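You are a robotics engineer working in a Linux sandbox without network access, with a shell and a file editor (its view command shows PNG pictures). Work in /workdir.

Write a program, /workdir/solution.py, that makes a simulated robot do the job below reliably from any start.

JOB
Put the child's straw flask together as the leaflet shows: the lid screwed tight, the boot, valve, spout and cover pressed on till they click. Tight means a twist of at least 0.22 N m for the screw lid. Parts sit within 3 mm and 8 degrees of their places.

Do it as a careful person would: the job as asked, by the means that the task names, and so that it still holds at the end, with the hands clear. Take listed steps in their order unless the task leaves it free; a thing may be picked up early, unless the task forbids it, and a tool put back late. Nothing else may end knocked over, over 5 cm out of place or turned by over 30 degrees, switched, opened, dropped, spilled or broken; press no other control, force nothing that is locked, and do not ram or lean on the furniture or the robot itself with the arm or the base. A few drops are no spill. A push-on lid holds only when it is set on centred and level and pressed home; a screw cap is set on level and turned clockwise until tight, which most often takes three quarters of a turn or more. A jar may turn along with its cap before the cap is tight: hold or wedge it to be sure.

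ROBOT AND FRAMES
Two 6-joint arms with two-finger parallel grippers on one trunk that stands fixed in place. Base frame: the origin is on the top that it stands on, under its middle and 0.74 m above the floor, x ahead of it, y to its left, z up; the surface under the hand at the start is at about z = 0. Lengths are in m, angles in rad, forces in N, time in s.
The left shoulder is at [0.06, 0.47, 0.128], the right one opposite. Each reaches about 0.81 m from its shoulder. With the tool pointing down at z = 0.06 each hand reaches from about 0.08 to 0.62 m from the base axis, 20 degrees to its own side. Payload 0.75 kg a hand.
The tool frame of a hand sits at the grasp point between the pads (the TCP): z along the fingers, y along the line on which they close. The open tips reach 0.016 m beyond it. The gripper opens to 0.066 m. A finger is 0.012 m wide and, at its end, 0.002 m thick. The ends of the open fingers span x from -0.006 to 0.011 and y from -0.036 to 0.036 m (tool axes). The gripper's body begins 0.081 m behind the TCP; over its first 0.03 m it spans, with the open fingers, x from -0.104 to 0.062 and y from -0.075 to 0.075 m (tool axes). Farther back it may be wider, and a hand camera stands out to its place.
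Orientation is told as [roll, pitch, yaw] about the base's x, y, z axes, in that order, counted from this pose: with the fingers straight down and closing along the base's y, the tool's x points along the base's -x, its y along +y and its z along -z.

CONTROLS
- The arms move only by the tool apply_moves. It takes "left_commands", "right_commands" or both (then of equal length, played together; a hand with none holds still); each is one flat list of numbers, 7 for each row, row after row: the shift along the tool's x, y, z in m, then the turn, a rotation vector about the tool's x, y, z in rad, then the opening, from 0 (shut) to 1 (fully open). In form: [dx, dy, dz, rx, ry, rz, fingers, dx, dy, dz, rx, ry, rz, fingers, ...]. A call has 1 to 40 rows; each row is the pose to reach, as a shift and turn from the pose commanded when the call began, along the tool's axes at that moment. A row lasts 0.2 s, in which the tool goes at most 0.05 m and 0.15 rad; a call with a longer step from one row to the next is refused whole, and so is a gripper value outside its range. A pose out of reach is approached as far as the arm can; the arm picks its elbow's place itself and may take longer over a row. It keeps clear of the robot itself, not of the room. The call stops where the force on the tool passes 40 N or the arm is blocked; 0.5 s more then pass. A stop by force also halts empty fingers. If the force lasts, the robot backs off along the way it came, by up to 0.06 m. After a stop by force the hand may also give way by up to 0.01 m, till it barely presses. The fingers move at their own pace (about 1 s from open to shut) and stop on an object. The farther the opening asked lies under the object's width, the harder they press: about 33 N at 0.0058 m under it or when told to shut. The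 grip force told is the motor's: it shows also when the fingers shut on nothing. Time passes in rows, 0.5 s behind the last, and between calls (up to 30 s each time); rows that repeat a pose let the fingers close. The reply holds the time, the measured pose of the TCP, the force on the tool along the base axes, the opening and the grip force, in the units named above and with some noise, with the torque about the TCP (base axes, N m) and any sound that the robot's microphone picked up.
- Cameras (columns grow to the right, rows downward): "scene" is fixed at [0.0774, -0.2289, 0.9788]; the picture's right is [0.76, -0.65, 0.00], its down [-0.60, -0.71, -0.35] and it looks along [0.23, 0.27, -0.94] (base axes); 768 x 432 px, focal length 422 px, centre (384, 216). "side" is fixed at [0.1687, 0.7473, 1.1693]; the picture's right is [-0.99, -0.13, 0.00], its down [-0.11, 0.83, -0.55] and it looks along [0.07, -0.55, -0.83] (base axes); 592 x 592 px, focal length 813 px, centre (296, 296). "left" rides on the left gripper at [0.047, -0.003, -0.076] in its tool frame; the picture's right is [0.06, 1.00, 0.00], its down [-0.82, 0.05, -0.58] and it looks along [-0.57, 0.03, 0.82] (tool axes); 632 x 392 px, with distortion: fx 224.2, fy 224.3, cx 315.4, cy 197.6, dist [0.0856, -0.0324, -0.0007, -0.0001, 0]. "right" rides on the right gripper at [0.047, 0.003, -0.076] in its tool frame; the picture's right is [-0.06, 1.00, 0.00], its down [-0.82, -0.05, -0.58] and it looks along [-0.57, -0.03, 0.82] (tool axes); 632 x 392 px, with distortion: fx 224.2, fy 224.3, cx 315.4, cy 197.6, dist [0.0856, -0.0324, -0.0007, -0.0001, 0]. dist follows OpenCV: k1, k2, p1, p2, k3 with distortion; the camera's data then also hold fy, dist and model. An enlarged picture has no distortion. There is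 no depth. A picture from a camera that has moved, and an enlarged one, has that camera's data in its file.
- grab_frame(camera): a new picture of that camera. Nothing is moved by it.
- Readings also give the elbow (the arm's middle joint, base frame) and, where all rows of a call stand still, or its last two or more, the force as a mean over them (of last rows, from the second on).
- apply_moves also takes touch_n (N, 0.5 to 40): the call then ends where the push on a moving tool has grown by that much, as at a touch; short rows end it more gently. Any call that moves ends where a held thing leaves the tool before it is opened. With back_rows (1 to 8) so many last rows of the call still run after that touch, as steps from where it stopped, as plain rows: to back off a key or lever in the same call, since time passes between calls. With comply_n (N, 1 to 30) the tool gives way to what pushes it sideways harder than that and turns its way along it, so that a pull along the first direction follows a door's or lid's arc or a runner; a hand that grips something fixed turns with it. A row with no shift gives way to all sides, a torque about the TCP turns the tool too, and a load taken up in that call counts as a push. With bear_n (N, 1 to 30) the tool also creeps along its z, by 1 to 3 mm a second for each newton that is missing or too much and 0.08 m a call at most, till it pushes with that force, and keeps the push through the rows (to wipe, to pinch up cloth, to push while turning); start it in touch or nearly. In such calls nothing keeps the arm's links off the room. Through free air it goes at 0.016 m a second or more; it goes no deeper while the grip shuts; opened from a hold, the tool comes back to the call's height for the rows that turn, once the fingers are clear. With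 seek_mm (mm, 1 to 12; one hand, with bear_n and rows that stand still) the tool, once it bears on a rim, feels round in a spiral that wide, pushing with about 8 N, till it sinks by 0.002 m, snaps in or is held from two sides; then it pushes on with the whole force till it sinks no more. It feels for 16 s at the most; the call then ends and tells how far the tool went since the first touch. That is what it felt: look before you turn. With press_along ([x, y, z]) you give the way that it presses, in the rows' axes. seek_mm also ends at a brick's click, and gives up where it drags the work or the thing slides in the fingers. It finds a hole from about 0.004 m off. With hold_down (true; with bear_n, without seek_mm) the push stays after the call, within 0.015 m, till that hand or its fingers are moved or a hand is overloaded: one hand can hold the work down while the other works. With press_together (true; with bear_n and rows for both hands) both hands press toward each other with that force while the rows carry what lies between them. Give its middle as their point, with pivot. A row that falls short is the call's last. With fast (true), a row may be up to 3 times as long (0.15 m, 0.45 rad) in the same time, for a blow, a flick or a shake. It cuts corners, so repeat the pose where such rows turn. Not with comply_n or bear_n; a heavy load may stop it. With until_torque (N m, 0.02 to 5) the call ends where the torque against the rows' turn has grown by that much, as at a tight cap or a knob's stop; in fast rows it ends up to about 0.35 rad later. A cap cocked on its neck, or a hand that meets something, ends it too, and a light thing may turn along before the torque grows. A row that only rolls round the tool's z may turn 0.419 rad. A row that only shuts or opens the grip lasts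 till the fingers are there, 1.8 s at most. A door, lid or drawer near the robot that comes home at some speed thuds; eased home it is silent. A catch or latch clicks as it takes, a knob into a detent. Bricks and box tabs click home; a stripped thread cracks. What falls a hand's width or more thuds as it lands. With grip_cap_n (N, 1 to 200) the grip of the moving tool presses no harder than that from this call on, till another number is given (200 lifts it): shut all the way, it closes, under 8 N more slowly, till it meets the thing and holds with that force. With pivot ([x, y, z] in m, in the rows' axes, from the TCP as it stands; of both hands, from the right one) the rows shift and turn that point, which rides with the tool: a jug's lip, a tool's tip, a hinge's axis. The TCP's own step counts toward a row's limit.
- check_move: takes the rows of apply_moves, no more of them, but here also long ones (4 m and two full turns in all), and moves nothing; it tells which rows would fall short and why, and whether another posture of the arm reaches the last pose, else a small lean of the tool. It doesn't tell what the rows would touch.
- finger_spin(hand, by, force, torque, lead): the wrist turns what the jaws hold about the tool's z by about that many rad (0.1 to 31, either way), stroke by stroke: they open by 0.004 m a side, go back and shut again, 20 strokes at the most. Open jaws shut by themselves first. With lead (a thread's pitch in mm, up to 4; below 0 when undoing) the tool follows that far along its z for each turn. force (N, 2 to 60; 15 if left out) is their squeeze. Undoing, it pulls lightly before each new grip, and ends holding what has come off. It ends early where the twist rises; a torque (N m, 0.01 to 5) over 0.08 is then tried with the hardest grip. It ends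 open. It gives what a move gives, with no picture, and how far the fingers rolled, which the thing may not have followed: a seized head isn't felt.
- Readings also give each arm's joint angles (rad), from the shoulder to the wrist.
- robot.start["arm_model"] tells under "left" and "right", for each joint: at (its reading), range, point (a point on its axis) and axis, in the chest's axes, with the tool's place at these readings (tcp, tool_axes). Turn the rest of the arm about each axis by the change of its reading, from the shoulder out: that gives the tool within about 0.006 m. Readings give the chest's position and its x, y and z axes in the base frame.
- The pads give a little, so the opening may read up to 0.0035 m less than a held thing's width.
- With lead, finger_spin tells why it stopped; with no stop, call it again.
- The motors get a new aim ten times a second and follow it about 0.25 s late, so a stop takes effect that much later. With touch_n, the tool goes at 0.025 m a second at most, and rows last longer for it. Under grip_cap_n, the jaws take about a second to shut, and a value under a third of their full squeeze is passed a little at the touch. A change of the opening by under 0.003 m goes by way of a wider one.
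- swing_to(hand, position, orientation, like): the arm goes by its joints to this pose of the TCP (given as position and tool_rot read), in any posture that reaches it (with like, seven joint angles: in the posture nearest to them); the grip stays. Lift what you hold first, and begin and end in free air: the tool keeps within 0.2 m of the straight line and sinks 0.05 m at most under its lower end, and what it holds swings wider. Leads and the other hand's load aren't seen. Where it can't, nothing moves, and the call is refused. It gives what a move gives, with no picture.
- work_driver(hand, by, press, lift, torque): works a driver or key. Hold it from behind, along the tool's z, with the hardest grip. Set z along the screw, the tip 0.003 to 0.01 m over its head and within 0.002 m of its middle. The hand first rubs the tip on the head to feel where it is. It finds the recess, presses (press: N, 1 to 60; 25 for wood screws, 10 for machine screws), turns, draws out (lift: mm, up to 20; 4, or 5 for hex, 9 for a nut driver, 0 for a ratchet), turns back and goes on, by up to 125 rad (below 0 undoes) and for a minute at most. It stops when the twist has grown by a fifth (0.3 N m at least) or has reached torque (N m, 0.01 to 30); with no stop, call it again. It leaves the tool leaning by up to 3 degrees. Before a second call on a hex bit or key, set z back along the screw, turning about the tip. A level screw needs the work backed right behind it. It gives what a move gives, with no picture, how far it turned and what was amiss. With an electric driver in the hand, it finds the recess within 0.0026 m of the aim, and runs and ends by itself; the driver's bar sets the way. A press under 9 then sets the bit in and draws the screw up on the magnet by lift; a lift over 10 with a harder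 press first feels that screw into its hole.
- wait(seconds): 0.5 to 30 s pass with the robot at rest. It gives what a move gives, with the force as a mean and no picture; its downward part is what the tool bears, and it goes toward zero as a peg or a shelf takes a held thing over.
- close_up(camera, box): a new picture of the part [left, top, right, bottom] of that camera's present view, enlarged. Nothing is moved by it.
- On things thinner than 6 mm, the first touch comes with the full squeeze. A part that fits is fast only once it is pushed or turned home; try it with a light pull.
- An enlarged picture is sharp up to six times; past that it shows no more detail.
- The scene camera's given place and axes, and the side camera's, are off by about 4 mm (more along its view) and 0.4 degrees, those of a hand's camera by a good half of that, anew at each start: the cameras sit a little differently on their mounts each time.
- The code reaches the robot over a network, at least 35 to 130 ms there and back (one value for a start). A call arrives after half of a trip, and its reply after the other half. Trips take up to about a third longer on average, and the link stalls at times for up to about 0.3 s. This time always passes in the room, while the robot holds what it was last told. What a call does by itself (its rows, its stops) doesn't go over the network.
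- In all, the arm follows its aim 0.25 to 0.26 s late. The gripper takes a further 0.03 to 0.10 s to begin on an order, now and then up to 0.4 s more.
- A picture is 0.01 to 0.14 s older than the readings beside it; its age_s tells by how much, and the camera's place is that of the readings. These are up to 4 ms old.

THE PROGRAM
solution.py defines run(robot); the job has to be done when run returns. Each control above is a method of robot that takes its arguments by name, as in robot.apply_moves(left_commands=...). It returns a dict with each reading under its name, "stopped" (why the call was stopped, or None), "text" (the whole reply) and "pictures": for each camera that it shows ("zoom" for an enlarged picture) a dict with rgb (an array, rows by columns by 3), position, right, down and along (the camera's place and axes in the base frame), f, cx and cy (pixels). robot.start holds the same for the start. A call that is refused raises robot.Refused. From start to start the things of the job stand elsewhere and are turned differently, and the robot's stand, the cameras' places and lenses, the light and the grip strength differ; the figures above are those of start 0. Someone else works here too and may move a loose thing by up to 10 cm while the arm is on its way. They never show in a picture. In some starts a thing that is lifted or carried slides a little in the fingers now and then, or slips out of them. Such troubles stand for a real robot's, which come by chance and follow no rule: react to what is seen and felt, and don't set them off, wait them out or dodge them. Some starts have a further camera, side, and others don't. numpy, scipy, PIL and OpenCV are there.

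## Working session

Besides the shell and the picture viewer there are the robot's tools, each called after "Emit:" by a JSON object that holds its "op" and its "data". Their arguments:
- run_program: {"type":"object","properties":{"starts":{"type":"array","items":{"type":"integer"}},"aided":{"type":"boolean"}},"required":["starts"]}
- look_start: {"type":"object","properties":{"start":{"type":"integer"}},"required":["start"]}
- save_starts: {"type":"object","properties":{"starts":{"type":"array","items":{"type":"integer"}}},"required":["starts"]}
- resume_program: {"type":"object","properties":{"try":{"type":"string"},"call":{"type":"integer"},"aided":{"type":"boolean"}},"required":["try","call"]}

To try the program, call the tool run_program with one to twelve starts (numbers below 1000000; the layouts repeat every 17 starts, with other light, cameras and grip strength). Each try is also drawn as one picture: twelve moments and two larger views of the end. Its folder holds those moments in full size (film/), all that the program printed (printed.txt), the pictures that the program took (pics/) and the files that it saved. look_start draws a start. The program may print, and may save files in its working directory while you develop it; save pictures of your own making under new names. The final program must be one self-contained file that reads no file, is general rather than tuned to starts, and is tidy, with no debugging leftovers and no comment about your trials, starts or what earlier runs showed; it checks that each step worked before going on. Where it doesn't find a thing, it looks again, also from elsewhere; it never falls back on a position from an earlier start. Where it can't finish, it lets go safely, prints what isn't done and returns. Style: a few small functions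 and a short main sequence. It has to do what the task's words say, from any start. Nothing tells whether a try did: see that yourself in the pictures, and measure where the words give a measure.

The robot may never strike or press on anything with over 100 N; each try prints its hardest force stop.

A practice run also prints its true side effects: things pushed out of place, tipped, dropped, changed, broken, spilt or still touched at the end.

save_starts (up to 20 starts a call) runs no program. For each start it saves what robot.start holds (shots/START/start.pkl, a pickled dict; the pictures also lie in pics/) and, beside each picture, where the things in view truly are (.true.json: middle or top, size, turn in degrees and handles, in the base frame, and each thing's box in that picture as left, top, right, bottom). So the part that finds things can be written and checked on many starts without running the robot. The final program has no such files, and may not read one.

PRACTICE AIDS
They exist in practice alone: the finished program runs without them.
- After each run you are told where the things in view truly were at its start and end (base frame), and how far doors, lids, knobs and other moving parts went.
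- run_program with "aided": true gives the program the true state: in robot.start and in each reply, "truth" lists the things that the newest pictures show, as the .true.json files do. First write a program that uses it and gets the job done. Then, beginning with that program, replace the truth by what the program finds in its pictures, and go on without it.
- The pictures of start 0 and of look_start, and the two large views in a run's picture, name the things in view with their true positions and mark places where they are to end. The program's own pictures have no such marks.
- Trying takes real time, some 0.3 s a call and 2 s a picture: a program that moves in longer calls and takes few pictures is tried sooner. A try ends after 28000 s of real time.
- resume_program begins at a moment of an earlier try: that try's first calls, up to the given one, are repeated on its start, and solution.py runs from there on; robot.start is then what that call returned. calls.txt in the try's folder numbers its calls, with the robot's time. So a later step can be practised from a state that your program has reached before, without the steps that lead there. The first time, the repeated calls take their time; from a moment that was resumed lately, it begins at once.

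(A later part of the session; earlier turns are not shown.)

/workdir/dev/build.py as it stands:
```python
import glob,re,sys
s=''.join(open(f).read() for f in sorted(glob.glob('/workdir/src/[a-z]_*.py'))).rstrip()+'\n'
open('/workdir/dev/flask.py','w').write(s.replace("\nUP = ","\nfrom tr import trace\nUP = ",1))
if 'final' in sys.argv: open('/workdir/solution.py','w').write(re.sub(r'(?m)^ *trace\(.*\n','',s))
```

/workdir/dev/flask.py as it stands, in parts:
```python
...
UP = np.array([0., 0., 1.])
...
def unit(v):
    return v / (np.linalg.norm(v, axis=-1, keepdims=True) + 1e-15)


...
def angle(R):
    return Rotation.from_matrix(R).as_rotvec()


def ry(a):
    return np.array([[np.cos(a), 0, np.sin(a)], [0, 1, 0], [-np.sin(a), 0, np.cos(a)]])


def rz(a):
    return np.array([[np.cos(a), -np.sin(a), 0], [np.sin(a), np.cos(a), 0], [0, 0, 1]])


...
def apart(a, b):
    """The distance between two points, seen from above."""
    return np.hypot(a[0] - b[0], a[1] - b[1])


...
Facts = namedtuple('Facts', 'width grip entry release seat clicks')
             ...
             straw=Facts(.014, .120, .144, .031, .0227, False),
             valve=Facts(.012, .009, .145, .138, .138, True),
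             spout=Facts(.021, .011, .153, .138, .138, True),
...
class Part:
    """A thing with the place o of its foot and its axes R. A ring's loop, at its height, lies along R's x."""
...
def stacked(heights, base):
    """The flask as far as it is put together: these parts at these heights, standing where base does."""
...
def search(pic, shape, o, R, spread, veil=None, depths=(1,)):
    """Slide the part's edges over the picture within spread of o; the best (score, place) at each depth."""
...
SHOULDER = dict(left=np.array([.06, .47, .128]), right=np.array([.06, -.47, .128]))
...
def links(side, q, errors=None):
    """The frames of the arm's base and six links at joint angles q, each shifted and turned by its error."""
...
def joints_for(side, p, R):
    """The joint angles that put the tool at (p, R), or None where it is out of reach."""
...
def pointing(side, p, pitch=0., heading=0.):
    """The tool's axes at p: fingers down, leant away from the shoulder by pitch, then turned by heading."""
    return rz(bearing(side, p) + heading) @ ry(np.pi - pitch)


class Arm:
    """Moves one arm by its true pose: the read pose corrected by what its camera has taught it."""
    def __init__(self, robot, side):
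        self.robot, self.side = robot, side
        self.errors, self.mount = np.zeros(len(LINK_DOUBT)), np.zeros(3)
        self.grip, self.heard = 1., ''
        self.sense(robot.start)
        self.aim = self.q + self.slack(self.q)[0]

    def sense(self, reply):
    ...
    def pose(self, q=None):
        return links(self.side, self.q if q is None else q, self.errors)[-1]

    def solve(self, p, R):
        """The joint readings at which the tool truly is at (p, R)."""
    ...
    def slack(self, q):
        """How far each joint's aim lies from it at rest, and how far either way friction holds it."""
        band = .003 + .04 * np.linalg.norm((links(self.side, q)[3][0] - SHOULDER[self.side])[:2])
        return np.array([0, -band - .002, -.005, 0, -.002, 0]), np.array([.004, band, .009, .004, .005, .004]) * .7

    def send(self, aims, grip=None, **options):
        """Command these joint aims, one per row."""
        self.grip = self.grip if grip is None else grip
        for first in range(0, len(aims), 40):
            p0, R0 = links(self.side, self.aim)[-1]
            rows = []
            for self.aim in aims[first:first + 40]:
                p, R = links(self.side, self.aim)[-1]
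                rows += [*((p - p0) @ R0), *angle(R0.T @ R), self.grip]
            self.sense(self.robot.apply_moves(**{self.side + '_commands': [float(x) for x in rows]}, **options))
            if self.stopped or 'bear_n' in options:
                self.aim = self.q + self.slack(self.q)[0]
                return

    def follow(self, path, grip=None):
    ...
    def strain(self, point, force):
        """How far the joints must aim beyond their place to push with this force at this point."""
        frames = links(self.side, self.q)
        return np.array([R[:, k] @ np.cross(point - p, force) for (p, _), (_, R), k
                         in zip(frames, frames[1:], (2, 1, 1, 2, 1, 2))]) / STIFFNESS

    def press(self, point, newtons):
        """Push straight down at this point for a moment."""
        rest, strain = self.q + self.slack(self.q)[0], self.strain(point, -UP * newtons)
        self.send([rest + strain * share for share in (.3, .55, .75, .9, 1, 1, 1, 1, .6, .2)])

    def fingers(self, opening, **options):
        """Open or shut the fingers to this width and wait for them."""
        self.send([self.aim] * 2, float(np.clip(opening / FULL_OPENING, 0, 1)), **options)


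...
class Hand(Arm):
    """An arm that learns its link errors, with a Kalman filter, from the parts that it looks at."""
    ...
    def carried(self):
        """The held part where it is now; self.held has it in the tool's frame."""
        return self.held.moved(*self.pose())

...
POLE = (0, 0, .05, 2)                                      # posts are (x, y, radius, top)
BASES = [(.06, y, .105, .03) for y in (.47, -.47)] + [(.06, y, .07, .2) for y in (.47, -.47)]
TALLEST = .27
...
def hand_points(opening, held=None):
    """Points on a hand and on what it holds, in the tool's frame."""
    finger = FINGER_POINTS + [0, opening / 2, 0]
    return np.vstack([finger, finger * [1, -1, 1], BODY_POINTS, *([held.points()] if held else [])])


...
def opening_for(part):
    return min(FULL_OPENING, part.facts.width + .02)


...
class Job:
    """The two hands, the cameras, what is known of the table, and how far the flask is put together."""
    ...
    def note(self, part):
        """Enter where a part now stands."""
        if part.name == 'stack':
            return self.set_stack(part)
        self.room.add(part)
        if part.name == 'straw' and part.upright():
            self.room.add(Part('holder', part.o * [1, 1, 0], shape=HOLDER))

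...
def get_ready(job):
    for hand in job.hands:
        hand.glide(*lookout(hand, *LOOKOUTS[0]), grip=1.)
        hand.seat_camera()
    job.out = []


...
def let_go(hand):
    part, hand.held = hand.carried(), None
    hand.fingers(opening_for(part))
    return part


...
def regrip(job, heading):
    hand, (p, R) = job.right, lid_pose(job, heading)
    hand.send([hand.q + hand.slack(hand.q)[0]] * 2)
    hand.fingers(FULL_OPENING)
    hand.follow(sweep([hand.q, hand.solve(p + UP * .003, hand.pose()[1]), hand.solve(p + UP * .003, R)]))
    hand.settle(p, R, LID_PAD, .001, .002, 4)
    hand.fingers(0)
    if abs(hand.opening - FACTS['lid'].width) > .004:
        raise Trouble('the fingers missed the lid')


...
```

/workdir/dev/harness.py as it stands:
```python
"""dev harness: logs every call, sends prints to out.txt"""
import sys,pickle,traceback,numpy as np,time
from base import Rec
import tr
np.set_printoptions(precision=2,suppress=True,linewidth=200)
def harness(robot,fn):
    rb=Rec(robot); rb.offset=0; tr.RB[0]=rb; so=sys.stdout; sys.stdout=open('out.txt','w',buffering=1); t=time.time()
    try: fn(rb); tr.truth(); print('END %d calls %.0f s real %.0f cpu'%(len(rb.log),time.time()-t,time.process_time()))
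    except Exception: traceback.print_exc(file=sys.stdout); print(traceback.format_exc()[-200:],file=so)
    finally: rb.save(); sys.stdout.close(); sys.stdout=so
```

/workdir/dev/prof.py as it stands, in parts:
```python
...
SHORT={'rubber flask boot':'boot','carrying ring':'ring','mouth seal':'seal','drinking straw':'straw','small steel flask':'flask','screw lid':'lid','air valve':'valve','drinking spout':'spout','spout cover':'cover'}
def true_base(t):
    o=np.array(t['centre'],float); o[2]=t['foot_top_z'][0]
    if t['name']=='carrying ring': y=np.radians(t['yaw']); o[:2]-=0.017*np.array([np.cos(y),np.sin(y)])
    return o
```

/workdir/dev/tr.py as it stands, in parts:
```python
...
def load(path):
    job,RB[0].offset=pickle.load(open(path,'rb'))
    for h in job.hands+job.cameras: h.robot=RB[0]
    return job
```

View /workdir/runs/026_start4/film.png

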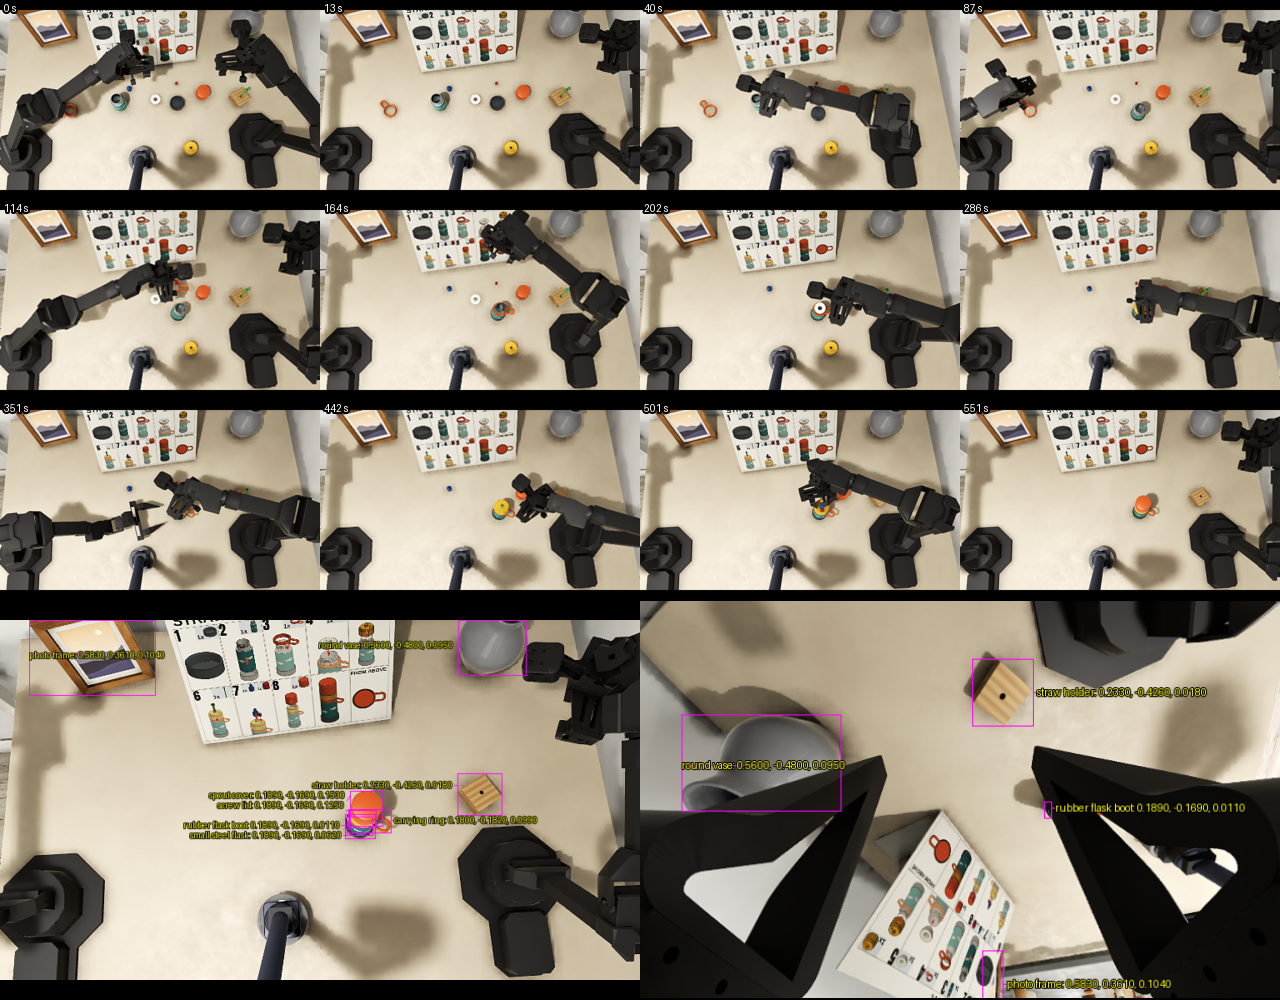

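```bash
cd /workdir
cat > tmp/l1.py <<'E'
import pickle,sys
L=pickle.load(open(sys.argv[1]+'/log.pkl','rb'))
for i in map(int,sys.argv[2:]):
    n,k,r=L[i]; print(i,n,{a:(b if not isinstance(b,list) else len(b)//7) for a,b in k.items()}); print('   ',r['text'][:700].replace('\n',' | '))
E
python3 tmp/l1.py runs/026_start29 126 127 128 137; python3 tmp/l1.py runs/026_start0 55 56 65; grep -c . runs/026_start4/calls.txt; grep -ho 'Row.*short[^.]*\.' runs/026_start4/calls.txt | head
```

```text
126 apply_moves {'right_commands': 5}
    clock: 176.9 | left_position: [0.2755, 0.4695, 0.3268] | left_tool_rot: [0.023, -0.007, -1.201] | left_force: [0.1, 0.1, 0.1] | left_wrist_torque: [-0.02, -0.04, 0.02] | left_opening: 0.066 | left_finger_force: 0.1 | left_joint angles: [0.005, -0.433, 0.0, 1.658, -0.003, 1.892, -1.197] | left_elbow: [-0.012, 0.47, 0.425] | right_position: [0.1574, -0.3472, 0.0898] | right_tool_rot: [-0.051, -0.036, 2.37] | right_force: [0.5, -0.6, 3.1] | right_wrist_torque: [-0.08, 0.11, -0.01] | right_opening: 0.066 | right_finger_force: 0.1 | right_joint angles: [0.859, -0.639, 0.0, 2.604, 0.037, 1.124, -1.527] | right_elbow: [-0.026, -0.5692, 0.4039] | right hand out of reach, approached as far as the arm can: row 1 (row 1: the arm would 
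127 apply_moves {'right_commands': 5}
    clock: 177.8 | left_position: [0.2755, 0.4695, 0.3268] | left_tool_rot: [0.023, -0.007, -1.201] | left_force: [0.7, 0.6, 0.0] | left_wrist_torque: [0.04, -0.05, -0.06] | left_opening: 0.066 | left_finger_force: 0.0 | left_joint angles: [0.005, -0.433, 0.0, 1.658, -0.003, 1.892, -1.197] | left_elbow: [-0.012, 0.47, 0.425] | right_position: [0.1571, -0.3474, 0.0898] | right_tool_rot: [-0.051, -0.036, 2.37] | right_force: [-0.4, -0.5, 2.0] | right_wrist_torque: [-0.05, 0.1, 0.02] | right_opening: 0.066 | right_finger_force: 0.3 | right_joint angles: [0.859, -0.639, 0.0, 2.604, 0.037, 1.124, -1.527] | right_elbow: [-0.026, -0.5692, 0.4039] | right hand out of reach, approached as far as the arm can: row 1 (row 1: the arm would m
128 apply_moves {'right_commands': 5}
    clock: 178.6 | left_position: [0.2755, 0.4695, 0.3268] | left_tool_rot: [0.023, -0.007, -1.201] | left_force: [0.2, 0.2, 0.1] | left_wrist_torque: [-0.04, -0.01, -0.01] | left_opening: 0.066 | left_finger_force: 0.1 | left_joint angles: [0.005, -0.433, 0.0, 1.658, -0.003, 1.892, -1.197] | left_elbow: [-0.012, 0.47, 0.425] | right_position: [0.157, -0.3475, 0.0896] | right_tool_rot: [-0.051, -0.036, 2.37] | right_force: [0.0, 0.5, 1.4] | right_wrist_torque: [-0.05, 0.08, 0.01] | right_opening: 0.066 | right_finger_force: 0.1 | right_joint angles: [0.859, -0.639, 0.0, 2.604, 0.037, 1.124, -1.527] | right_elbow: [-0.026, -0.5692, 0.4039] | right hand out of reach, approached as far as the arm can: row 1 (row 1: the arm would me
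137 apply_moves {'right_commands': 8}
    clock: 185.9 | left_position: [0.2755, 0.4695, 0.3268] | left_tool_rot: [0.023, -0.007, -1.201] | left_force: [-0.3, 0.8, 0.2] | left_wrist_torque: [0.01, -0.01, -0.03] | left_opening: 0.066 | left_finger_force: 0.2 | left_joint angles: [0.005, -0.433, 0.0, 1.658, -0.003, 1.892, -1.197] | left_elbow: [-0.012, 0.47, 0.425] | right_position: [0.1557, -0.3477, 0.0884] | right_tool_rot: [-0.047, -0.037, 2.372] | right_force: [-0.2, -0.4, 1.5] | right_wrist_torque: [-0.04, 0.11, -0.01] | right_opening: 0.066 | right_finger_force: 0.0 | right_joint angles: [0.866, -0.637, 0.0, 2.608, 0.035, 1.122, -1.52] | right_elbow: [-0.0251, -0.57, 0.405] | right hand out of reach, approached as far as the arm can: row 1 (row 1: the arm would 
55 apply_moves {'left_commands': 6}
    clock: 80.1 | left_position: [0.1174, 0.3262, 0.0695] | left_tool_rot: [0.0, -0.435, 0.398] | left_force: [-0.6, 0.9, 2.6] | left_wrist_torque: [0.08, -0.02, 0.03] | left_opening: 0.066 | left_finger_force: 0.0 | left_joint angles: [1.686, -0.412, 0.0, 2.609, -0.405, 1.197, 2.279] | left_elbow: [0.0669, 0.5351, 0.427] | left hand out of reach, approached as far as the arm can: row 1 (row 1: the arm would meet the robot's body; short by 0.009 m and 0.0 rad) | right_position: [0.2779, -0.4726, 0.3248] | right_tool_rot: [-0.021, 0.019, 1.195] | right_force: [0.9, 0.6, 0.0] | right_wrist_torque: [0.03, -0.02, 0.03] | right_opening: 0.066 | right_finger_force: 0.0 | right_joint angles: [0.012, -0.421, 0.0, 1.658, -0.028, 1.892,
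56 apply_moves {'left_commands': 6}
    clock: 80.9 | left_position: [0.1174, 0.3263, 0.0694] | left_tool_rot: [0.0, -0.436, 0.398] | left_force: [0.0, 1.3, 2.3] | left_wrist_torque: [0.06, -0.01, 0.06] | left_opening: 0.066 | left_finger_force: 0.0 | left_joint angles: [1.686, -0.412, 0.0, 2.609, -0.405, 1.197, 2.279] | left_elbow: [0.0669, 0.5351, 0.427] | left hand out of reach, approached as far as the arm can: row 1 (row 1: the arm would meet the robot's body; short by 0.008 m and 0.0 rad) | right_position: [0.2779, -0.4726, 0.3249] | right_tool_rot: [-0.021, 0.019, 1.195] | right_force: [0.0, -0.2, -0.1] | right_wrist_torque: [0.02, -0.06, 0.0] | right_opening: 0.066 | right_finger_force: 0.1 | right_joint angles: [0.012, -0.421, 0.0, 1.656, -0.028, 1.892,
65 apply_moves {'left_commands': 7}
    clock: 88.0 | left_position: [0.1176, 0.3269, 0.0688] | left_tool_rot: [0.002, -0.436, 0.396] | left_force: [-0.9, -0.3, 0.1] | left_wrist_torque: [0.02, -0.02, 0.02] | left_opening: 0.066 | left_finger_force: 0.1 | left_joint angles: [1.684, -0.41, 0.0, 2.613, -0.407, 1.196, 2.279] | left_elbow: [0.0669, 0.5351, 0.427] | left hand out of reach, approached as far as the arm can: row 1 (row 1: the arm would meet the robot's body; short by 0.009 m and 0.0 rad) | right_position: [0.2776, -0.4725, 0.3253] | right_tool_rot: [-0.023, 0.019, 1.196] | right_force: [1.3, -0.8, 0.6] | right_wrist_torque: [0.05, -0.02, 0.0] | right_opening: 0.066 | right_finger_force: 0.1 | right_joint angles: [0.012, -0.421, 0.0, 1.656, -0.028, 1.89
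302
```

```bash
cd /workdir && cat > solution.py <<'E'
import sys,os; sys.path.insert(0,'/workdir/dev')
from harness import harness
import flask as F, numpy as np, pickle, re
def go(robot):
    job=F.Job(robot); h=job.right
    F.get_ready(job)
    rng=np.random.default_rng(int(robot.start['right_position'][0]*1e5))
    out=[]
    p0,R0=F.links('right',h.aim)[-1]
    for i in range(260):
        b=rng.uniform(0,1.7); r=rng.uniform(.12,.24); z=rng.choice([.012,.02,.05,.1,.16,.22]); pitch=rng.uniform(-.5,.7); hd=rng.uniform(-2.8,2.8)
        if rng.random()<.4: hd=rng.uniform(-.8,.8)
        p=F.SHOULDER['right']*[1,1,0]+[r*np.cos(b),r*np.sin(b),z]
        R=F.pointing('right',p,0,hd)@F.ry(-pitch)
        q=F.joints_for('right',p,R)
        if q is None or abs(q[3])>1.3 or q[2]>2.85 or abs(q[5])>2.9: continue
        rows=[]
        pa=p+F.UP*0+F.unit((p-F.SHOULDER['right'])*[1,1,0])*(.3-r)
        for pp in (pa,p): rows+=[*((pp-p0)@R0),*F.angle(R0.T@R),1.]
        t=robot.check_move(right_commands=[float(x) for x in rows])
        out.append((p,R,t['text']))
        if i<6: print(p,t['text'][:500], [k for k in t if k not in ('text','pictures')])
    pickle.dump(out,open('chk.pkl','wb'))
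def run(robot): harness(robot,go)
E
```

```text
(no output)
```

Emit:
{"op": "run_program", "data": {"starts": [29,0,4]}}

```text
start 29: the program ran to its end; ended at 31 s after 240 calls; force stops 0; side effects: none; picture: runs/027_start29/film.png
truly, at the start (base frame, m): rubber flask boot middle [0.277, -0.233, 0.011], turned -127.0 degrees; carrying ring middle [0.331, 0.066, 0.005], turned 70.0 degrees; mouth seal middle [0.228, 0.122, 0.006], turned -119.0 degrees; drinking straw middle [0.391, -0.336, 0.07], turned 86.0 degrees; small steel flask middle [0.363, -0.071, 0.058], turned 117.0 degrees; screw lid middle [0.139, -0.341, 0.019], turned -71.0 degrees; air valve middle [0.293, -0.13, 0.006], turned -54.0 degrees; drinking spout middle [0.111, -0.016, 0.017], turned 60.0 degrees; spout cover middle [0.235, -0.008, 0.023], turned -151.0 degrees; straw holder middle [0.391, -0.336, 0.018], turned -88.0 degrees; straw flask leaflet middle [0.559, -0.018, 0.133], turned -84.0 degrees; round vase middle [0.61, -0.43, 0.095], turned -70.0 degrees
truly, at the end (base frame, m): rubber flask boot middle [0.277, -0.233, 0.011], turned -127.0 degrees; carrying ring middle [0.331, 0.066, 0.005], turned 70.0 degrees; mouth seal middle [0.228, 0.122, 0.006], turned -119.0 degrees; drinking straw middle [0.391, -0.336, 0.07], turned 86.0 degrees; small steel flask middle [0.363, -0.071, 0.058], turned 117.0 degrees; screw lid middle [0.139, -0.341, 0.019], turned -71.0 degrees; air valve middle [0.293, -0.13, 0.006], turned -54.0 degrees; drinking spout middle [0.111, -0.016, 0.017], turned 60.0 degrees; spout cover middle [0.235, -0.008, 0.023], turned -151.0 degrees; straw holder middle [0.391, -0.336, 0.018], turned -88.0 degrees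; round vase middle [0.61, -0.43, 0.095], turned -70.0 degrees; photo frame middle [0.633, 0.411, 0.104], turned -78.0 degrees

start 0: the program ran to its end; ended at 23 s after 237 calls; force stops 0; side effects: none; picture: runs/027_start0/film.png
truly, at the start (base frame, m): rubber flask boot middle [0.197, -0.146, 0.011], turned -98.0 degrees; carrying ring middle [0.173, 0.333, 0.005], turned -13.0 degrees; mouth seal middle [0.42, 0.178, 0.006], turned -131.0 degrees; drinking straw middle [0.464, -0.258, 0.07], turned 113.0 degrees; small steel flask middle [0.209, 0.032, 0.058], turned -92.0 degrees; screw lid middle [0.291, 0.205, 0.019], turned 23.0 degrees; air valve middle [0.495, 0.148, 0.006], turned -126.0 degrees; drinking spout middle [0.236, 0.092, 0.017], turned -83.0 degrees; spout cover middle [0.316, 0.021, 0.023], turned -157.0 degrees; straw holder middle [0.464, -0.258, 0.018], turned -61.0 degrees; straw flask leaflet middle [0.626, 0.158, 0.133], turned -91.0 degrees; round vase middle [0.66, -0.33, 0.095], turned -70.0 degrees
truly, at the end (base frame, m): rubber flask boot middle [0.197, -0.146, 0.011], turned -98.0 degrees; carrying ring middle [0.173, 0.333, 0.005], turned -13.0 degrees; mouth seal middle [0.42, 0.178, 0.006], turned -131.0 degrees; drinking straw middle [0.464, -0.258, 0.07], turned 113.0 degrees; small steel flask middle [0.209, 0.032, 0.058], turned -92.0 degrees; screw lid middle [0.291, 0.205, 0.019], turned 23.0 degrees; air valve middle [0.495, 0.148, 0.006], turned -126.0 degrees; drinking spout middle [0.236, 0.092, 0.017], turned -83.0 degrees; spout cover middle [0.316, 0.021, 0.023], turned -157.0 degrees; straw holder middle [0.464, -0.258, 0.018], turned -61.0 degrees

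start 4: the program ran to its end; ended at 18 s after 240 calls; force stops 0; side effects: none; picture: runs/027_start4/film.png
truly, at the start (base frame, m): rubber flask boot middle [0.225, -0.16, 0.011], turned 138.0 degrees; carrying ring middle [0.234, 0.308, 0.005], turned 41.0 degrees; mouth seal middle [0.248, -0.069, 0.006], turned -155.0 degrees; drinking straw middle [0.233, -0.423, 0.07], turned 115.0 degrees; small steel flask middle [0.234, 0.081, 0.058], turned -167.0 degrees; screw lid middle [0.035, -0.2, 0.019], turned -136.0 degrees; air valve middle [0.316, -0.165, 0.006], turned -135.0 degrees; drinking spout middle [0.303, 0.041, 0.017], turned -102.0 degrees; spout cover middle [0.262, -0.271, 0.023], turned -25.0 degrees; straw flask leaflet middle [0.5, -0.041, 0.133], turned -85.0 degrees; straw holder middle [0.232, -0.426, 0.018], turned -59.0 degrees; round vase middle [0.56, -0.48, 0.095], turned -70.0 degrees
truly, at the end (base frame, m): rubber flask boot middle [0.225, -0.16, 0.011], turned 138.0 degrees; carrying ring middle [0.234, 0.308, 0.005], turned 41.0 degrees; mouth seal middle [0.248, -0.069, 0.006], turned -155.0 degrees; drinking straw middle [0.233, -0.423, 0.07], turned 115.0 degrees; small steel flask middle [0.234, 0.081, 0.058], turned -167.0 degrees; screw lid middle [0.035, -0.2, 0.019], turned -136.0 degrees; air valve middle [0.316, -0.165, 0.006], turned -135.0 degrees; drinking spout middle [0.303, 0.041, 0.017], turned -102.0 degrees; spout cover middle [0.262, -0.271, 0.023], turned -25.0 degrees; straw holder middle [0.232, -0.426, 0.018], turned -59.0 degrees; round vase middle [0.56, -0.48, 0.095], turned -70.0 degrees; photo frame middle [0.583, 0.361, 0.104], turned -78.0 degrees
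```

```bash
cd /workdir && cat runs/027_start29/out.txt | cut -c1-700; tail -1 runs/027_start0/out.txt
```

```text
[ 0.18 -0.39  0.1 ] every row is in reach ['stopped', 'every row is in reach']
[ 0.17 -0.33  0.02] every row is in reach ['stopped', 'every row is in reach']
[ 0.12 -0.28  0.02] every row is in reach ['stopped', 'every row is in reach']
[ 0.1  -0.24  0.22] every row is in reach ['stopped', 'every row is in reach']
[ 0.14 -0.33  0.22] every row is in reach ['stopped', 'every row is in reach']
END 241 calls 75 s real 1 cpu
END 238 calls 69 s real 1 cpu
```

```bash
cd /workdir && cat > tmp/s1.py <<'E'
import sys; sys.path.insert(0,'dev')
import flask as F, numpy as np, pickle, re, glob, collections
D=[x for f in glob.glob('runs/027_*/chk.pkl') for x in pickle.load(open(f,'rb'))]
print(len(D), collections.Counter(re.sub(r'[\d.]+','#',t)[:170] for _,_,t in D).most_common(8))
pts=F.hand_points(.066)
rows=[]
for p,R,t in D:
    P=pts@R.T+p; r=np.hypot(P[:,0]-.06,P[:,1]+.47)
    bad='row 2' in t
    m=re.search(r'row 2.*?short by ([\d.]+)',t)
    rows.append((bad,float(m.group(1)) if m else 0,np.maximum(r-.07,P[:,2]-.2).min(),np.maximum(r-.105,P[:,2]-.03).min(),F.joints_for('right',p,R)[2],F.joints_for('right',p,R)[4],p[2],F.apart(p,(.06,-.47))))
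A=np.array(rows,float); np.set_printoptions(precision=3,suppress=True,linewidth=200)
for lo in np.arange(-.07,.07,.01):
    s=(A[:,2]>=lo)&(A[:,2]<lo+.01); print('%.2f'%lo,s.sum(),A[s,0].sum())
print(A[(A[:,0]==1)][np.argsort(-A[A[:,0]==1][:,2])][:25])
E
python3 tmp/s1.py
```

```text
705 [('every row is in reach', 591), ("right hand would fall short: row # (row #: the arm would meet the robot's body; short by # m and # rad; no clear posture reaches the last pose from here; it does with the", 62), ("right hand would fall short: row # (row #: the arm would meet the robot's body; short by # m and # rad; no clear posture reaches the last pose from here)", 30), ('right hand would fall short: row #, # (row #: joint # at its end (# is at the shoulder); short by # m and # rad; another posture of the arm reaches the last pose)', 19), ('right hand would fall short: row #, # (row #: joint # at its end (# is at the shoulder); short by # m and # rad; no clear posture reaches the last pose from here; it does', 3)]
-0.07 0 0.0
-0.06 0 0.0
-0.05 0 0.0
-0.04 3 1.0
-0.03 11 7.0
-0.02 24 12.0
-0.01 40 20.0
0.00 44 21.0
0.01 47 13.0
0.02 73 14.0
0.03 90 4.0
0.04 57 0.0
0.05 49 0.0
0.06 83 0.0
0.07 62 0.0
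[[ 1.     0.005  0.039  0.015  2.63   0.895  0.012  0.185]
 [ 1.     0.009  0.038  0.015  2.632  0.885  0.012  0.183]
 [ 1.     0.006  0.036  0.001  2.583  1.076  0.012  0.138]
 [ 1.     0.005  0.032  0.009  2.601  1.029  0.012  0.14 ]
 [ 1.     0.007  0.028 -0.004  2.607  1.094  0.02   0.131]
 [ 1.     0.005  0.027  0.026  2.632  0.965  0.05   0.173]
 [ 1.     0.012  0.027  0.013  2.579  1.066  0.02   0.159]
 [ 1.     0.021  0.027  0.001  2.711  0.958  0.012  0.183]
 [ 1.     0.003  0.026  0.04   2.774  0.571  0.02   0.189]
 [ 1.     0.004  0.026  0.032  2.646  0.942  0.05   0.178]
 [ 1.     0.014  0.024  0.014  2.686  0.829  0.02   0.163]
 [ 1.     0.007  0.024  0.02   2.692  0.73   0.012  0.176]
 [ 1.     0.004  0.024  0.018  2.765  0.644  0.012  0.174]
 [ 1.     0.007  0.023  0.013  2.737  0.793  0.02   0.157]
 [ 1.     0.018  0.023  0.006  2.63   0.957  0.012  0.155]
 [ 1.     0.007  0.021  0.015  2.574  1.143  0.05   0.157]
 [ 1.     0.017  0.021  0.055  2.487  1.487  0.1    0.123]
 [ 1.     0.023  0.02   0.008  2.634  1.083  0.02   0.165]
 [ 1.     0.014  0.019  0.031  2.791  0.649  0.012  0.165]
 [ 1.     0.011  0.018  0.009  2.628  1.02   0.02   0.159]
 [ 1.     0.007  0.018  0.025  2.688  1.12   0.05   0.172]
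 [ 1.     0.004  0.017  0.018  2.672  1.037  0.05   0.165]
 [ 1.     0.009  0.016  0.018  2.784  0.736  0.02   0.157]
 [ 1.     0.016  0.015  0.01   2.714  0.805  0.02   0.161]
 [ 1.     0.026  0.015  0.001  2.732  0.899  0.02   0.137]]
```

```bash
cd /workdir && cat > tmp/s2.py <<'E'
import sys; sys.path.insert(0,'dev')
import flask as F, numpy as np, pickle, re, glob, collections
from scipy.optimize import differential_evolution
D=[x for f in glob.glob('runs/027_*/chk.pkl') for x in pickle.load(open(f,'rb'))]
print([t for _,_,t in D if 'joint' in t][:3], [t for _,_,t in D if 'it does' in t][:2])
print([F.joints_for('right',p,R).round(2) for p,R,t in D if 'joint' in t][:8])
D=[d for d in D if 'joint' not in d[2]]
pts=F.hand_points(.066)
bad=np.array(['row 2' in t for _,_,t in D])
P=np.array([pts@R.T+p-[.06,-.47,0] for p,R,t in D]); r=np.hypot(P[...,0],P[...,1]); z=P[...,2]
def gap(x): return np.minimum(np.maximum(r-x[0],z-x[1]),np.maximum(r-x[2],z-x[3])).min(1)
def cost(x):
    g=gap(x); return (np.maximum(g[bad]+.002,0)*3).sum()+np.maximum(.002-g[~bad],0).sum()
res=differential_evolution(cost,[(.05,.15),(.1,.3),(.08,.18),(.02,.15)],seed=0,maxiter=40,tol=1e-3)
print(res.x,res.fun); g=gap(res.x)
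for lo in np.arange(-.04,.04,.005):
    s=(g>=lo)&(g<lo+.005); print('%.3f'%lo,s.sum(),bad[s].sum())
E
python3 tmp/s2.py
```

```text
['right hand would fall short: row 1, 2 (row 1: joint 6 at its end (1 is at the shoulder); short by 0.093 m and 0.908 rad; another posture of the arm reaches the last pose)', 'right hand would fall short: row 1, 2 (row 1: joint 6 at its end (1 is at the shoulder); short by 0.106 m and 1.047 rad; no clear posture reaches the last pose from here; it does with the tool turned by [0.087, 0.227, 0.105] rad about the base axes)', 'right hand would fall short: row 1, 2 (row 1: joint 6 at its end (1 is at the shoulder); short by 0.076 m and 0.593 rad; no clear posture reaches the last pose from here; it does with the tool turned by [0.209, 0.14, 0.087] rad about the base axes)'] ["right hand would fall short: row 2 (row 2: the arm would meet the robot's body; short by 0.02 m and 0.0 rad; no clear posture reaches the last pose from here; it does with the tool turned by [-0.227, 0.471, -0.017] rad about the base axes)", "right hand would fall short: row 2 (row 2: the arm would meet the robot's body; short by 0.004 m and 0.0 rad; no clear posture reaches the last pose from here; it does with the tool turned by [-0.192, -0.175, -0.017] rad about the base axes)"]
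[array([ 0.43,  0.18,  2.26, -0.4 ,  1.16,  2.65]), array([ 0.06, -0.59,  2.81,  0.58,  0.8 ,  1.63]), array([-0.01, -0.26,  2.67,  0.36,  0.5 ,  2.26]), array([ 0.52, -0.01,  2.37, -0.09,  0.95,  2.79]), array([ 0.55, -0.58,  2.14,  0.11,  1.42,  2.54]), array([ 0.37, -0.  ,  2.16, -0.2 ,  1.58,  2.85]), array([ 0.46, -0.25,  2.12, -0.1 ,  1.65,  2.88]), array([ 0.42, -0.23,  2.28, -0.13,  1.23,  2.45])]
[0.10409104 0.10200612 0.11118964 0.07519454] 0.14690101185319931
-0.040 6 6
-0.035 2 2
-0.030 7 7
-0.025 11 11
-0.020 16 16
-0.015 22 21
-0.010 20 12
-0.005 18 12
-0.000 29 1
0.005 25 0
0.010 25 0
0.015 35 0
0.020 23 0
0.025 28 0
0.030 30 0
0.035 25 0
```

```bash
cd /workdir && python3 - <<'E'
import re
def sub(f,a,b,n=1):
    s=open(f).read(); assert s.count(a)>=1,(f,a); open(f,'w').write(s.replace(a,b) if n==0 else s.replace(a,b,n))
sub('src/f_room.py',"BASES = [(.06, y, .105, .03) for y in (.47, -.47)] + [(.06, y, .07, .2) for y in (.47, -.47)]",
 "BASES = [(.06, y, radius, top) for y in (.47, -.47) for radius, top in ((.112, .105), (.07, .2))]")
sub('src/d_arm.py',"""            self.sense(self.robot.apply_moves(**{self.side + '_commands': [float(x) for x in rows]}, **options))
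            if self.stopped or 'bear_n' in options:
                self.aim = self.q + self.slack(self.q)[0]
                return
""","""            reply = self.sense(self.robot.apply_moves(**{self.side + '_commands': [float(x) for x in rows]}, **options))
            if self.stopped or np.linalg.norm(p - self.read[0]) > .03 and 'out of reach' in reply['text']:
                self.aim, self.stopped = self.resting_aim(), self.stopped or 'out of reach'
                return
""")
sub('src/d_arm.py',"""    def send(self, aims""","""    def resting_aim(self):
        return self.q + self.slack(self.q)[0]

    def send(self, aims""")
sub('src/d_arm.py',"self.aim = self.q + self.slack(self.q)[0]","self.aim = self.resting_aim()")
sub('src/d_arm.py',"        frames = links(self.side, self.q)\n","        frames = links(self.side, self.q, self.errors)\n")
sub('src/d_arm.py',"""        rest, strain = self.q + self.slack(self.q)[0], self.strain(point, -UP * newtons)
        self.send([rest + strain * share for share in (.3, .55, .75, .9, 1, 1, 1, 1, .6, .2)])
""","""        (p, R), rest = self.pose(), self.resting_aim()
        lead = self.slack(self.q)[1] * np.clip((self.solve(p - UP * .002, R) - self.q) / .002, -1, 1)
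        strain = self.strain(point, -UP * newtons)
        self.send([rest + lead + strain * share for share in (.2, .45, .7, .9, 1, 1, 1, 1, .5)] + [rest])

    def relax(self):
        \"\"\"Stop pushing on anything.\"\"\"
        self.send([(self.aim + self.resting_aim()) / 2, self.resting_aim()])
""")
sub('src/i_steps.py',"hand.send([hand.q + hand.slack(hand.q)[0]] * 2)","hand.relax()",0)
sub('src/i_steps.py',"""    part, hand.held = hand.carried(), None
    hand.fingers(opening_for(part))""","""    part, hand.held = hand.carried(), None
    hand.relax()
    hand.fingers(part.facts.width + .012)""")
sub('src/b_shapes.py',"valve=Facts(.012, .009,","valve=Facts(.012, .0105,")
E
cat > dev/dry.py <<'E'
"""dry run of planning: perfect robot, perfect sight"""
import sys,pickle,time,numpy as np; sys.path.insert(0,'/workdir/dev')
import flask as F, tr
from prof import SHORT
class Rb:
    Refused=KeyError
    def __init__(s): s.start=pickle.load(open('/workdir/shots/0/start.pkl','rb')); s.log=[]
EV=[]
def trace(kind,*a):
    if kind=='shut': h=a[0]; EV.append('%s:%s%.1f'%(a[1].name,h.side[0],np.arccos(-h.pose()[1][2,2])))
    if kind=='travel' and a[1]<.01: EV.append('!7')
    if kind=='trouble':
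        import traceback; EV.append('TROUBLE %s %s'%(sys.exc_info()[1],[f.name for f in traceback.extract_tb(sys.exc_info()[2])])); raise SystemExit
F.trace=trace
def send(s,aims,grip=None,**o):
    s.grip=s.grip if grip is None else grip
    for a in aims:
        (p,R),(p0,R0)=F.links(s.side,a)[-1],F.links(s.side,s.aim)[-1]
        if np.linalg.norm(p-p0)>.05 or np.linalg.norm(F.angle(R@R0.T))>.15: EV.append('STEP')
        s.aim=s.q=a
    s.stopped='torque' if 'until_torque' in o else None; s.torque=np.ones(3); s.heard='snap'
    s.opening=s.grip*.066 if s.grip else s.width
    ROWS[0]+=len(aims)
ROWS=[0]
def watch(s,part): s.part=part; s.width=.055 if s.side=='left' and part.name=='stack' and 'lid' in JOB[0].heights else part.facts.width
JOB=[None]
F.Arm.send=send; F.Arm.slack=lambda s,q:(np.zeros(6),np.zeros(6)); F.Arm.strain=lambda s,p,f:np.zeros(6)
F.Hand.watch=watch; F.Hand.look=lambda s,*a,**k:True; F.Hand.measure=lambda s,part,*a,**k:part; F.Hand.seat_camera=lambda s:True
def dry(parts,seed=0):
    rng=np.random.default_rng(seed); peg=np.roll(np.arange(180)==0,rng.integers(180))*1.
    F.find_peg=lambda *a:peg
    def survey(job):
        for n,(o,yaw) in parts.items():
            p=F.Part(n,o,F.rz(yaw)); job.note(F.stacked({},p) if n=='boot' else p)
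    F.survey=survey; EV.clear(); ROWS[0]=0
    J=F.Job
    def mk(rb): JOB[0]=J(rb); return JOB[0]
    F.Job=mk; t=time.time()
    try: F.run(Rb())
    except SystemExit: pass
    finally: F.Job=J
    return ' '.join(EV),JOB[0],time.time()-t
def layouts():
    L=pickle.load(open('/workdir/tmp/layouts.pkl','rb')); return L
if __name__=='__main__':
    L=layouts(); print(type(L),list(L)[:3] if isinstance(L,dict) else 0); print(L[0])
E
python3 dev/build.py; python3 dev/dry.py | cut -c1-900; cat dev/prof.py | grep -n -A12 'def true_base'
```

```text
<class 'dict'> [0, 1, 2]
{'rubber flask boot': {'name': 'rubber flask boot', 'centre': [0.197, -0.146, 0.011], 'size': [0.062, 0.062, 0.022], 'yaw': -98.0, 'tilt': 0, 'foot_top_z': [0.0, 0.022]}, 'carrying ring': {'name': 'carrying ring', 'centre': [0.173, 0.333, 0.005], 'size': [0.089, 0.055, 0.01], 'yaw': -13.0, 'tilt': 0, 'foot_top_z': [0.0, 0.01]}, 'mouth seal': {'name': 'mouth seal', 'centre': [0.42, 0.178, 0.006], 'size': [0.042, 0.042, 0.012], 'yaw': -131.0, 'tilt': 0, 'foot_top_z': [0.0, 0.012], 'box': [298, 142, 325, 168]}, 'drinking straw': {'name': 'drinking straw', 'centre': [0.464, -0.258, 0.07], 'size': [0.014, 0.014, 0.13], 'yaw': 113.0, 'tilt': 0, 'foot_top_z': [0.005, 0.135], 'box': [-24, 168, 6, 183]}, 'small steel flask': {'name': 'small steel flask', 'centre': [0.209, 0.032, 0.058], 'size': [0.055, 0.055, 0.116], 'yaw': -92.0, 'tilt': 0, 'foot_top_z': [0.0, 0.116]}, 'screw lid': {'name': 'scr
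15:def true_base(t):
16-    o=np.array(t['centre'],float); o[2]=t['foot_top_z'][0]
17-    if t['name']=='carrying ring': y=np.radians(t['yaw']); o[:2]-=0.017*np.array([np.cos(y),np.sin(y)])
18-    return o
```

```bash
cd /workdir && python3 - <<'E'
s=open('dev/dry.py').read()
s=s[:s.index('def layouts():')]+'''def layouts():
    from prof import true_base
    L=pickle.load(open('/workdir/tmp/layouts.pkl','rb'))
    return {k:{SHORT[n]:(true_base(t),np.radians(t['yaw'])) for n,t in T.items() if n in SHORT and SHORT[n] in F.SHAPES} for k,T in L.items()}
if __name__=='__main__':
    L=layouts()
    for k in [int(a) for a in sys.argv[1:]] or sorted(L):
        ev,job,t=dry(L[k],k); print(k,(job.stack.o[:2]*1e3).round(),'%.0fs %d rows'%(t,ROWS[0]),ev,flush=True)
'''
open('dev/dry.py','w').write(s)
E
timeout 550 python3 dev/dry.py 2>&1 | cut -c1-330
```

```text
a place is out of reach
0 [ 195. -146.] 6s 1694 rows flask:r0.0 ring:l0.3 ring:r0.0 seal:l0.4 lid:l0.4 stack:r0.0 straw:r0.0 valve:l0.6 TROUBLE a place is out of reach ['attempt', 'mount', 'fetch', 'pick', 'close_on', 'settle', 'glide', 'line', 'solve']
1 [ 178. -160.] 5s 1744 rows stack:r0.0 flask:l0.5 ring:l0.5 seal:l0.4 lid:r0.0 stack:r0.0 straw:r0.0 valve:r0.5 spout:r0.0 cover:r0.2
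the right hand has no clear way
2 [ 180. -140.] 5s 745 rows spout:r0.0 stack:r0.0 flask:l0.3 ring:l0.3 ring:r0.0 TROUBLE the right hand has no clear way ['attempt', 'mount', 'fetch', 'pick', 'close_on', 'travel']
3 [ 265. -178.] 6s 1678 rows flask:r0.0 ring:l0.6 seal:l0.6 lid:r0.0 stack:r0.0 straw:r0.0 valve:r0.0 spout:r0.0 cover:r0.0
4 [ 178. -160.] 5s 1743 rows stack:r0.0 flask:r0.2 ring:l0.5 seal:r0.0 lid:r0.0 stack:r0.0 straw:r0.0 valve:r0.3 spout:r0.3 cover:r0.0
the place for the work does not come clear
5 [  74. -323.] 4s 551 rows lid:r0.0 cover:r0.0 cover:r0.0 cover:r0.0 cover:r0.0 cover:r0.0 cover:r0.0 cover:r0.0 TROUBLE the place for the work does not come clear ['attempt', 'mount', 'clear_site']
the right hand has no clear way
6 [ 180. -120.] 2s 419 rows stack:r0.0 flask:l0.3 !7 ring:r0.0 TROUBLE the right hand has no clear way ['attempt', 'mount', 'line_up', 'study', 'travel']
the left hand has no clear way
7 [180. -80.] 3s 487 rows stack:r0.0 flask:r0.2 ring:l0.1 seal:l0.3 TROUBLE the left hand has no clear way ['attempt', 'mount', 'sits', 'travel']
8 [198. -80.] 6s 1756 rows stack:l0.0 flask:r0.0 ring:l0.1 seal:r0.0 lid:r0.3 stack:r0.0 straw:r0.0 valve:r0.0 spout:r0.0 cover:r0.0
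a place is out of reach
9 [ 220. -160.] 2s 203 rows cover:r0.0 stack:r0.0 TROUBLE a place is out of reach ['attempt', 'mount', 'fetch', 'pick', 'close_on', 'settle', 'glide', 'line', 'solve']
the right hand has no clear way
10 [ 300. -160.] 2s 265 rows stack:r0.0 flask:r0.5 ring:r0.6 TROUBLE the right hand has no clear way ['attempt', 'mount', 'line_up', 'study', 'travel']
11 [ 178. -260.] 5s 1623 rows stack:r0.2 flask:r0.0 !7 ring:r0.0 seal:l0.0 seal:r0.0 lid:r0.0 stack:r0.0 straw:r0.0 valve:r0.5 spout:r0.0 cover:r0.0
12 [ 275. -233.] 5s 1517 rows cover:r0.0 flask:r0.0 ring:r0.2 seal:r0.2 lid:r0.4 stack:r0.0 straw:r0.0 valve:r0.3 spout:r0.5 cover:r0.0
13 [266. -88.] 5s 1533 rows flask:l0.3 ring:l0.3 seal:r0.3 lid:r0.0 stack:r0.0 straw:r0.0 valve:r0.2 spout:r0.5 cover:r0.0
14 [ 198. -120.] 5s 1711 rows stack:r0.0 flask:l0.3 ring:l0.3 seal:l0.3 lid:r0.0 stack:r0.0 straw:r0.0 valve:r0.5 spout:r0.0 cover:r0.0
15 [ 198. -140.] 5s 1651 rows stack:r0.0 flask:l0.3 ring:l0.5 seal:r0.0 lid:r0.0 stack:r0.0 straw:r0.0 valve:r0.5 spout:r0.5 cover:r0.0
the right hand has no clear way
16 [ 180. -180.] 2s 366 rows cover:r0.0 stack:r0.0 flask:r0.0 ring:r0.3 TROUBLE the right hand has no clear way ['attempt', 'mount', 'line_up', 'study', 'travel']
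```

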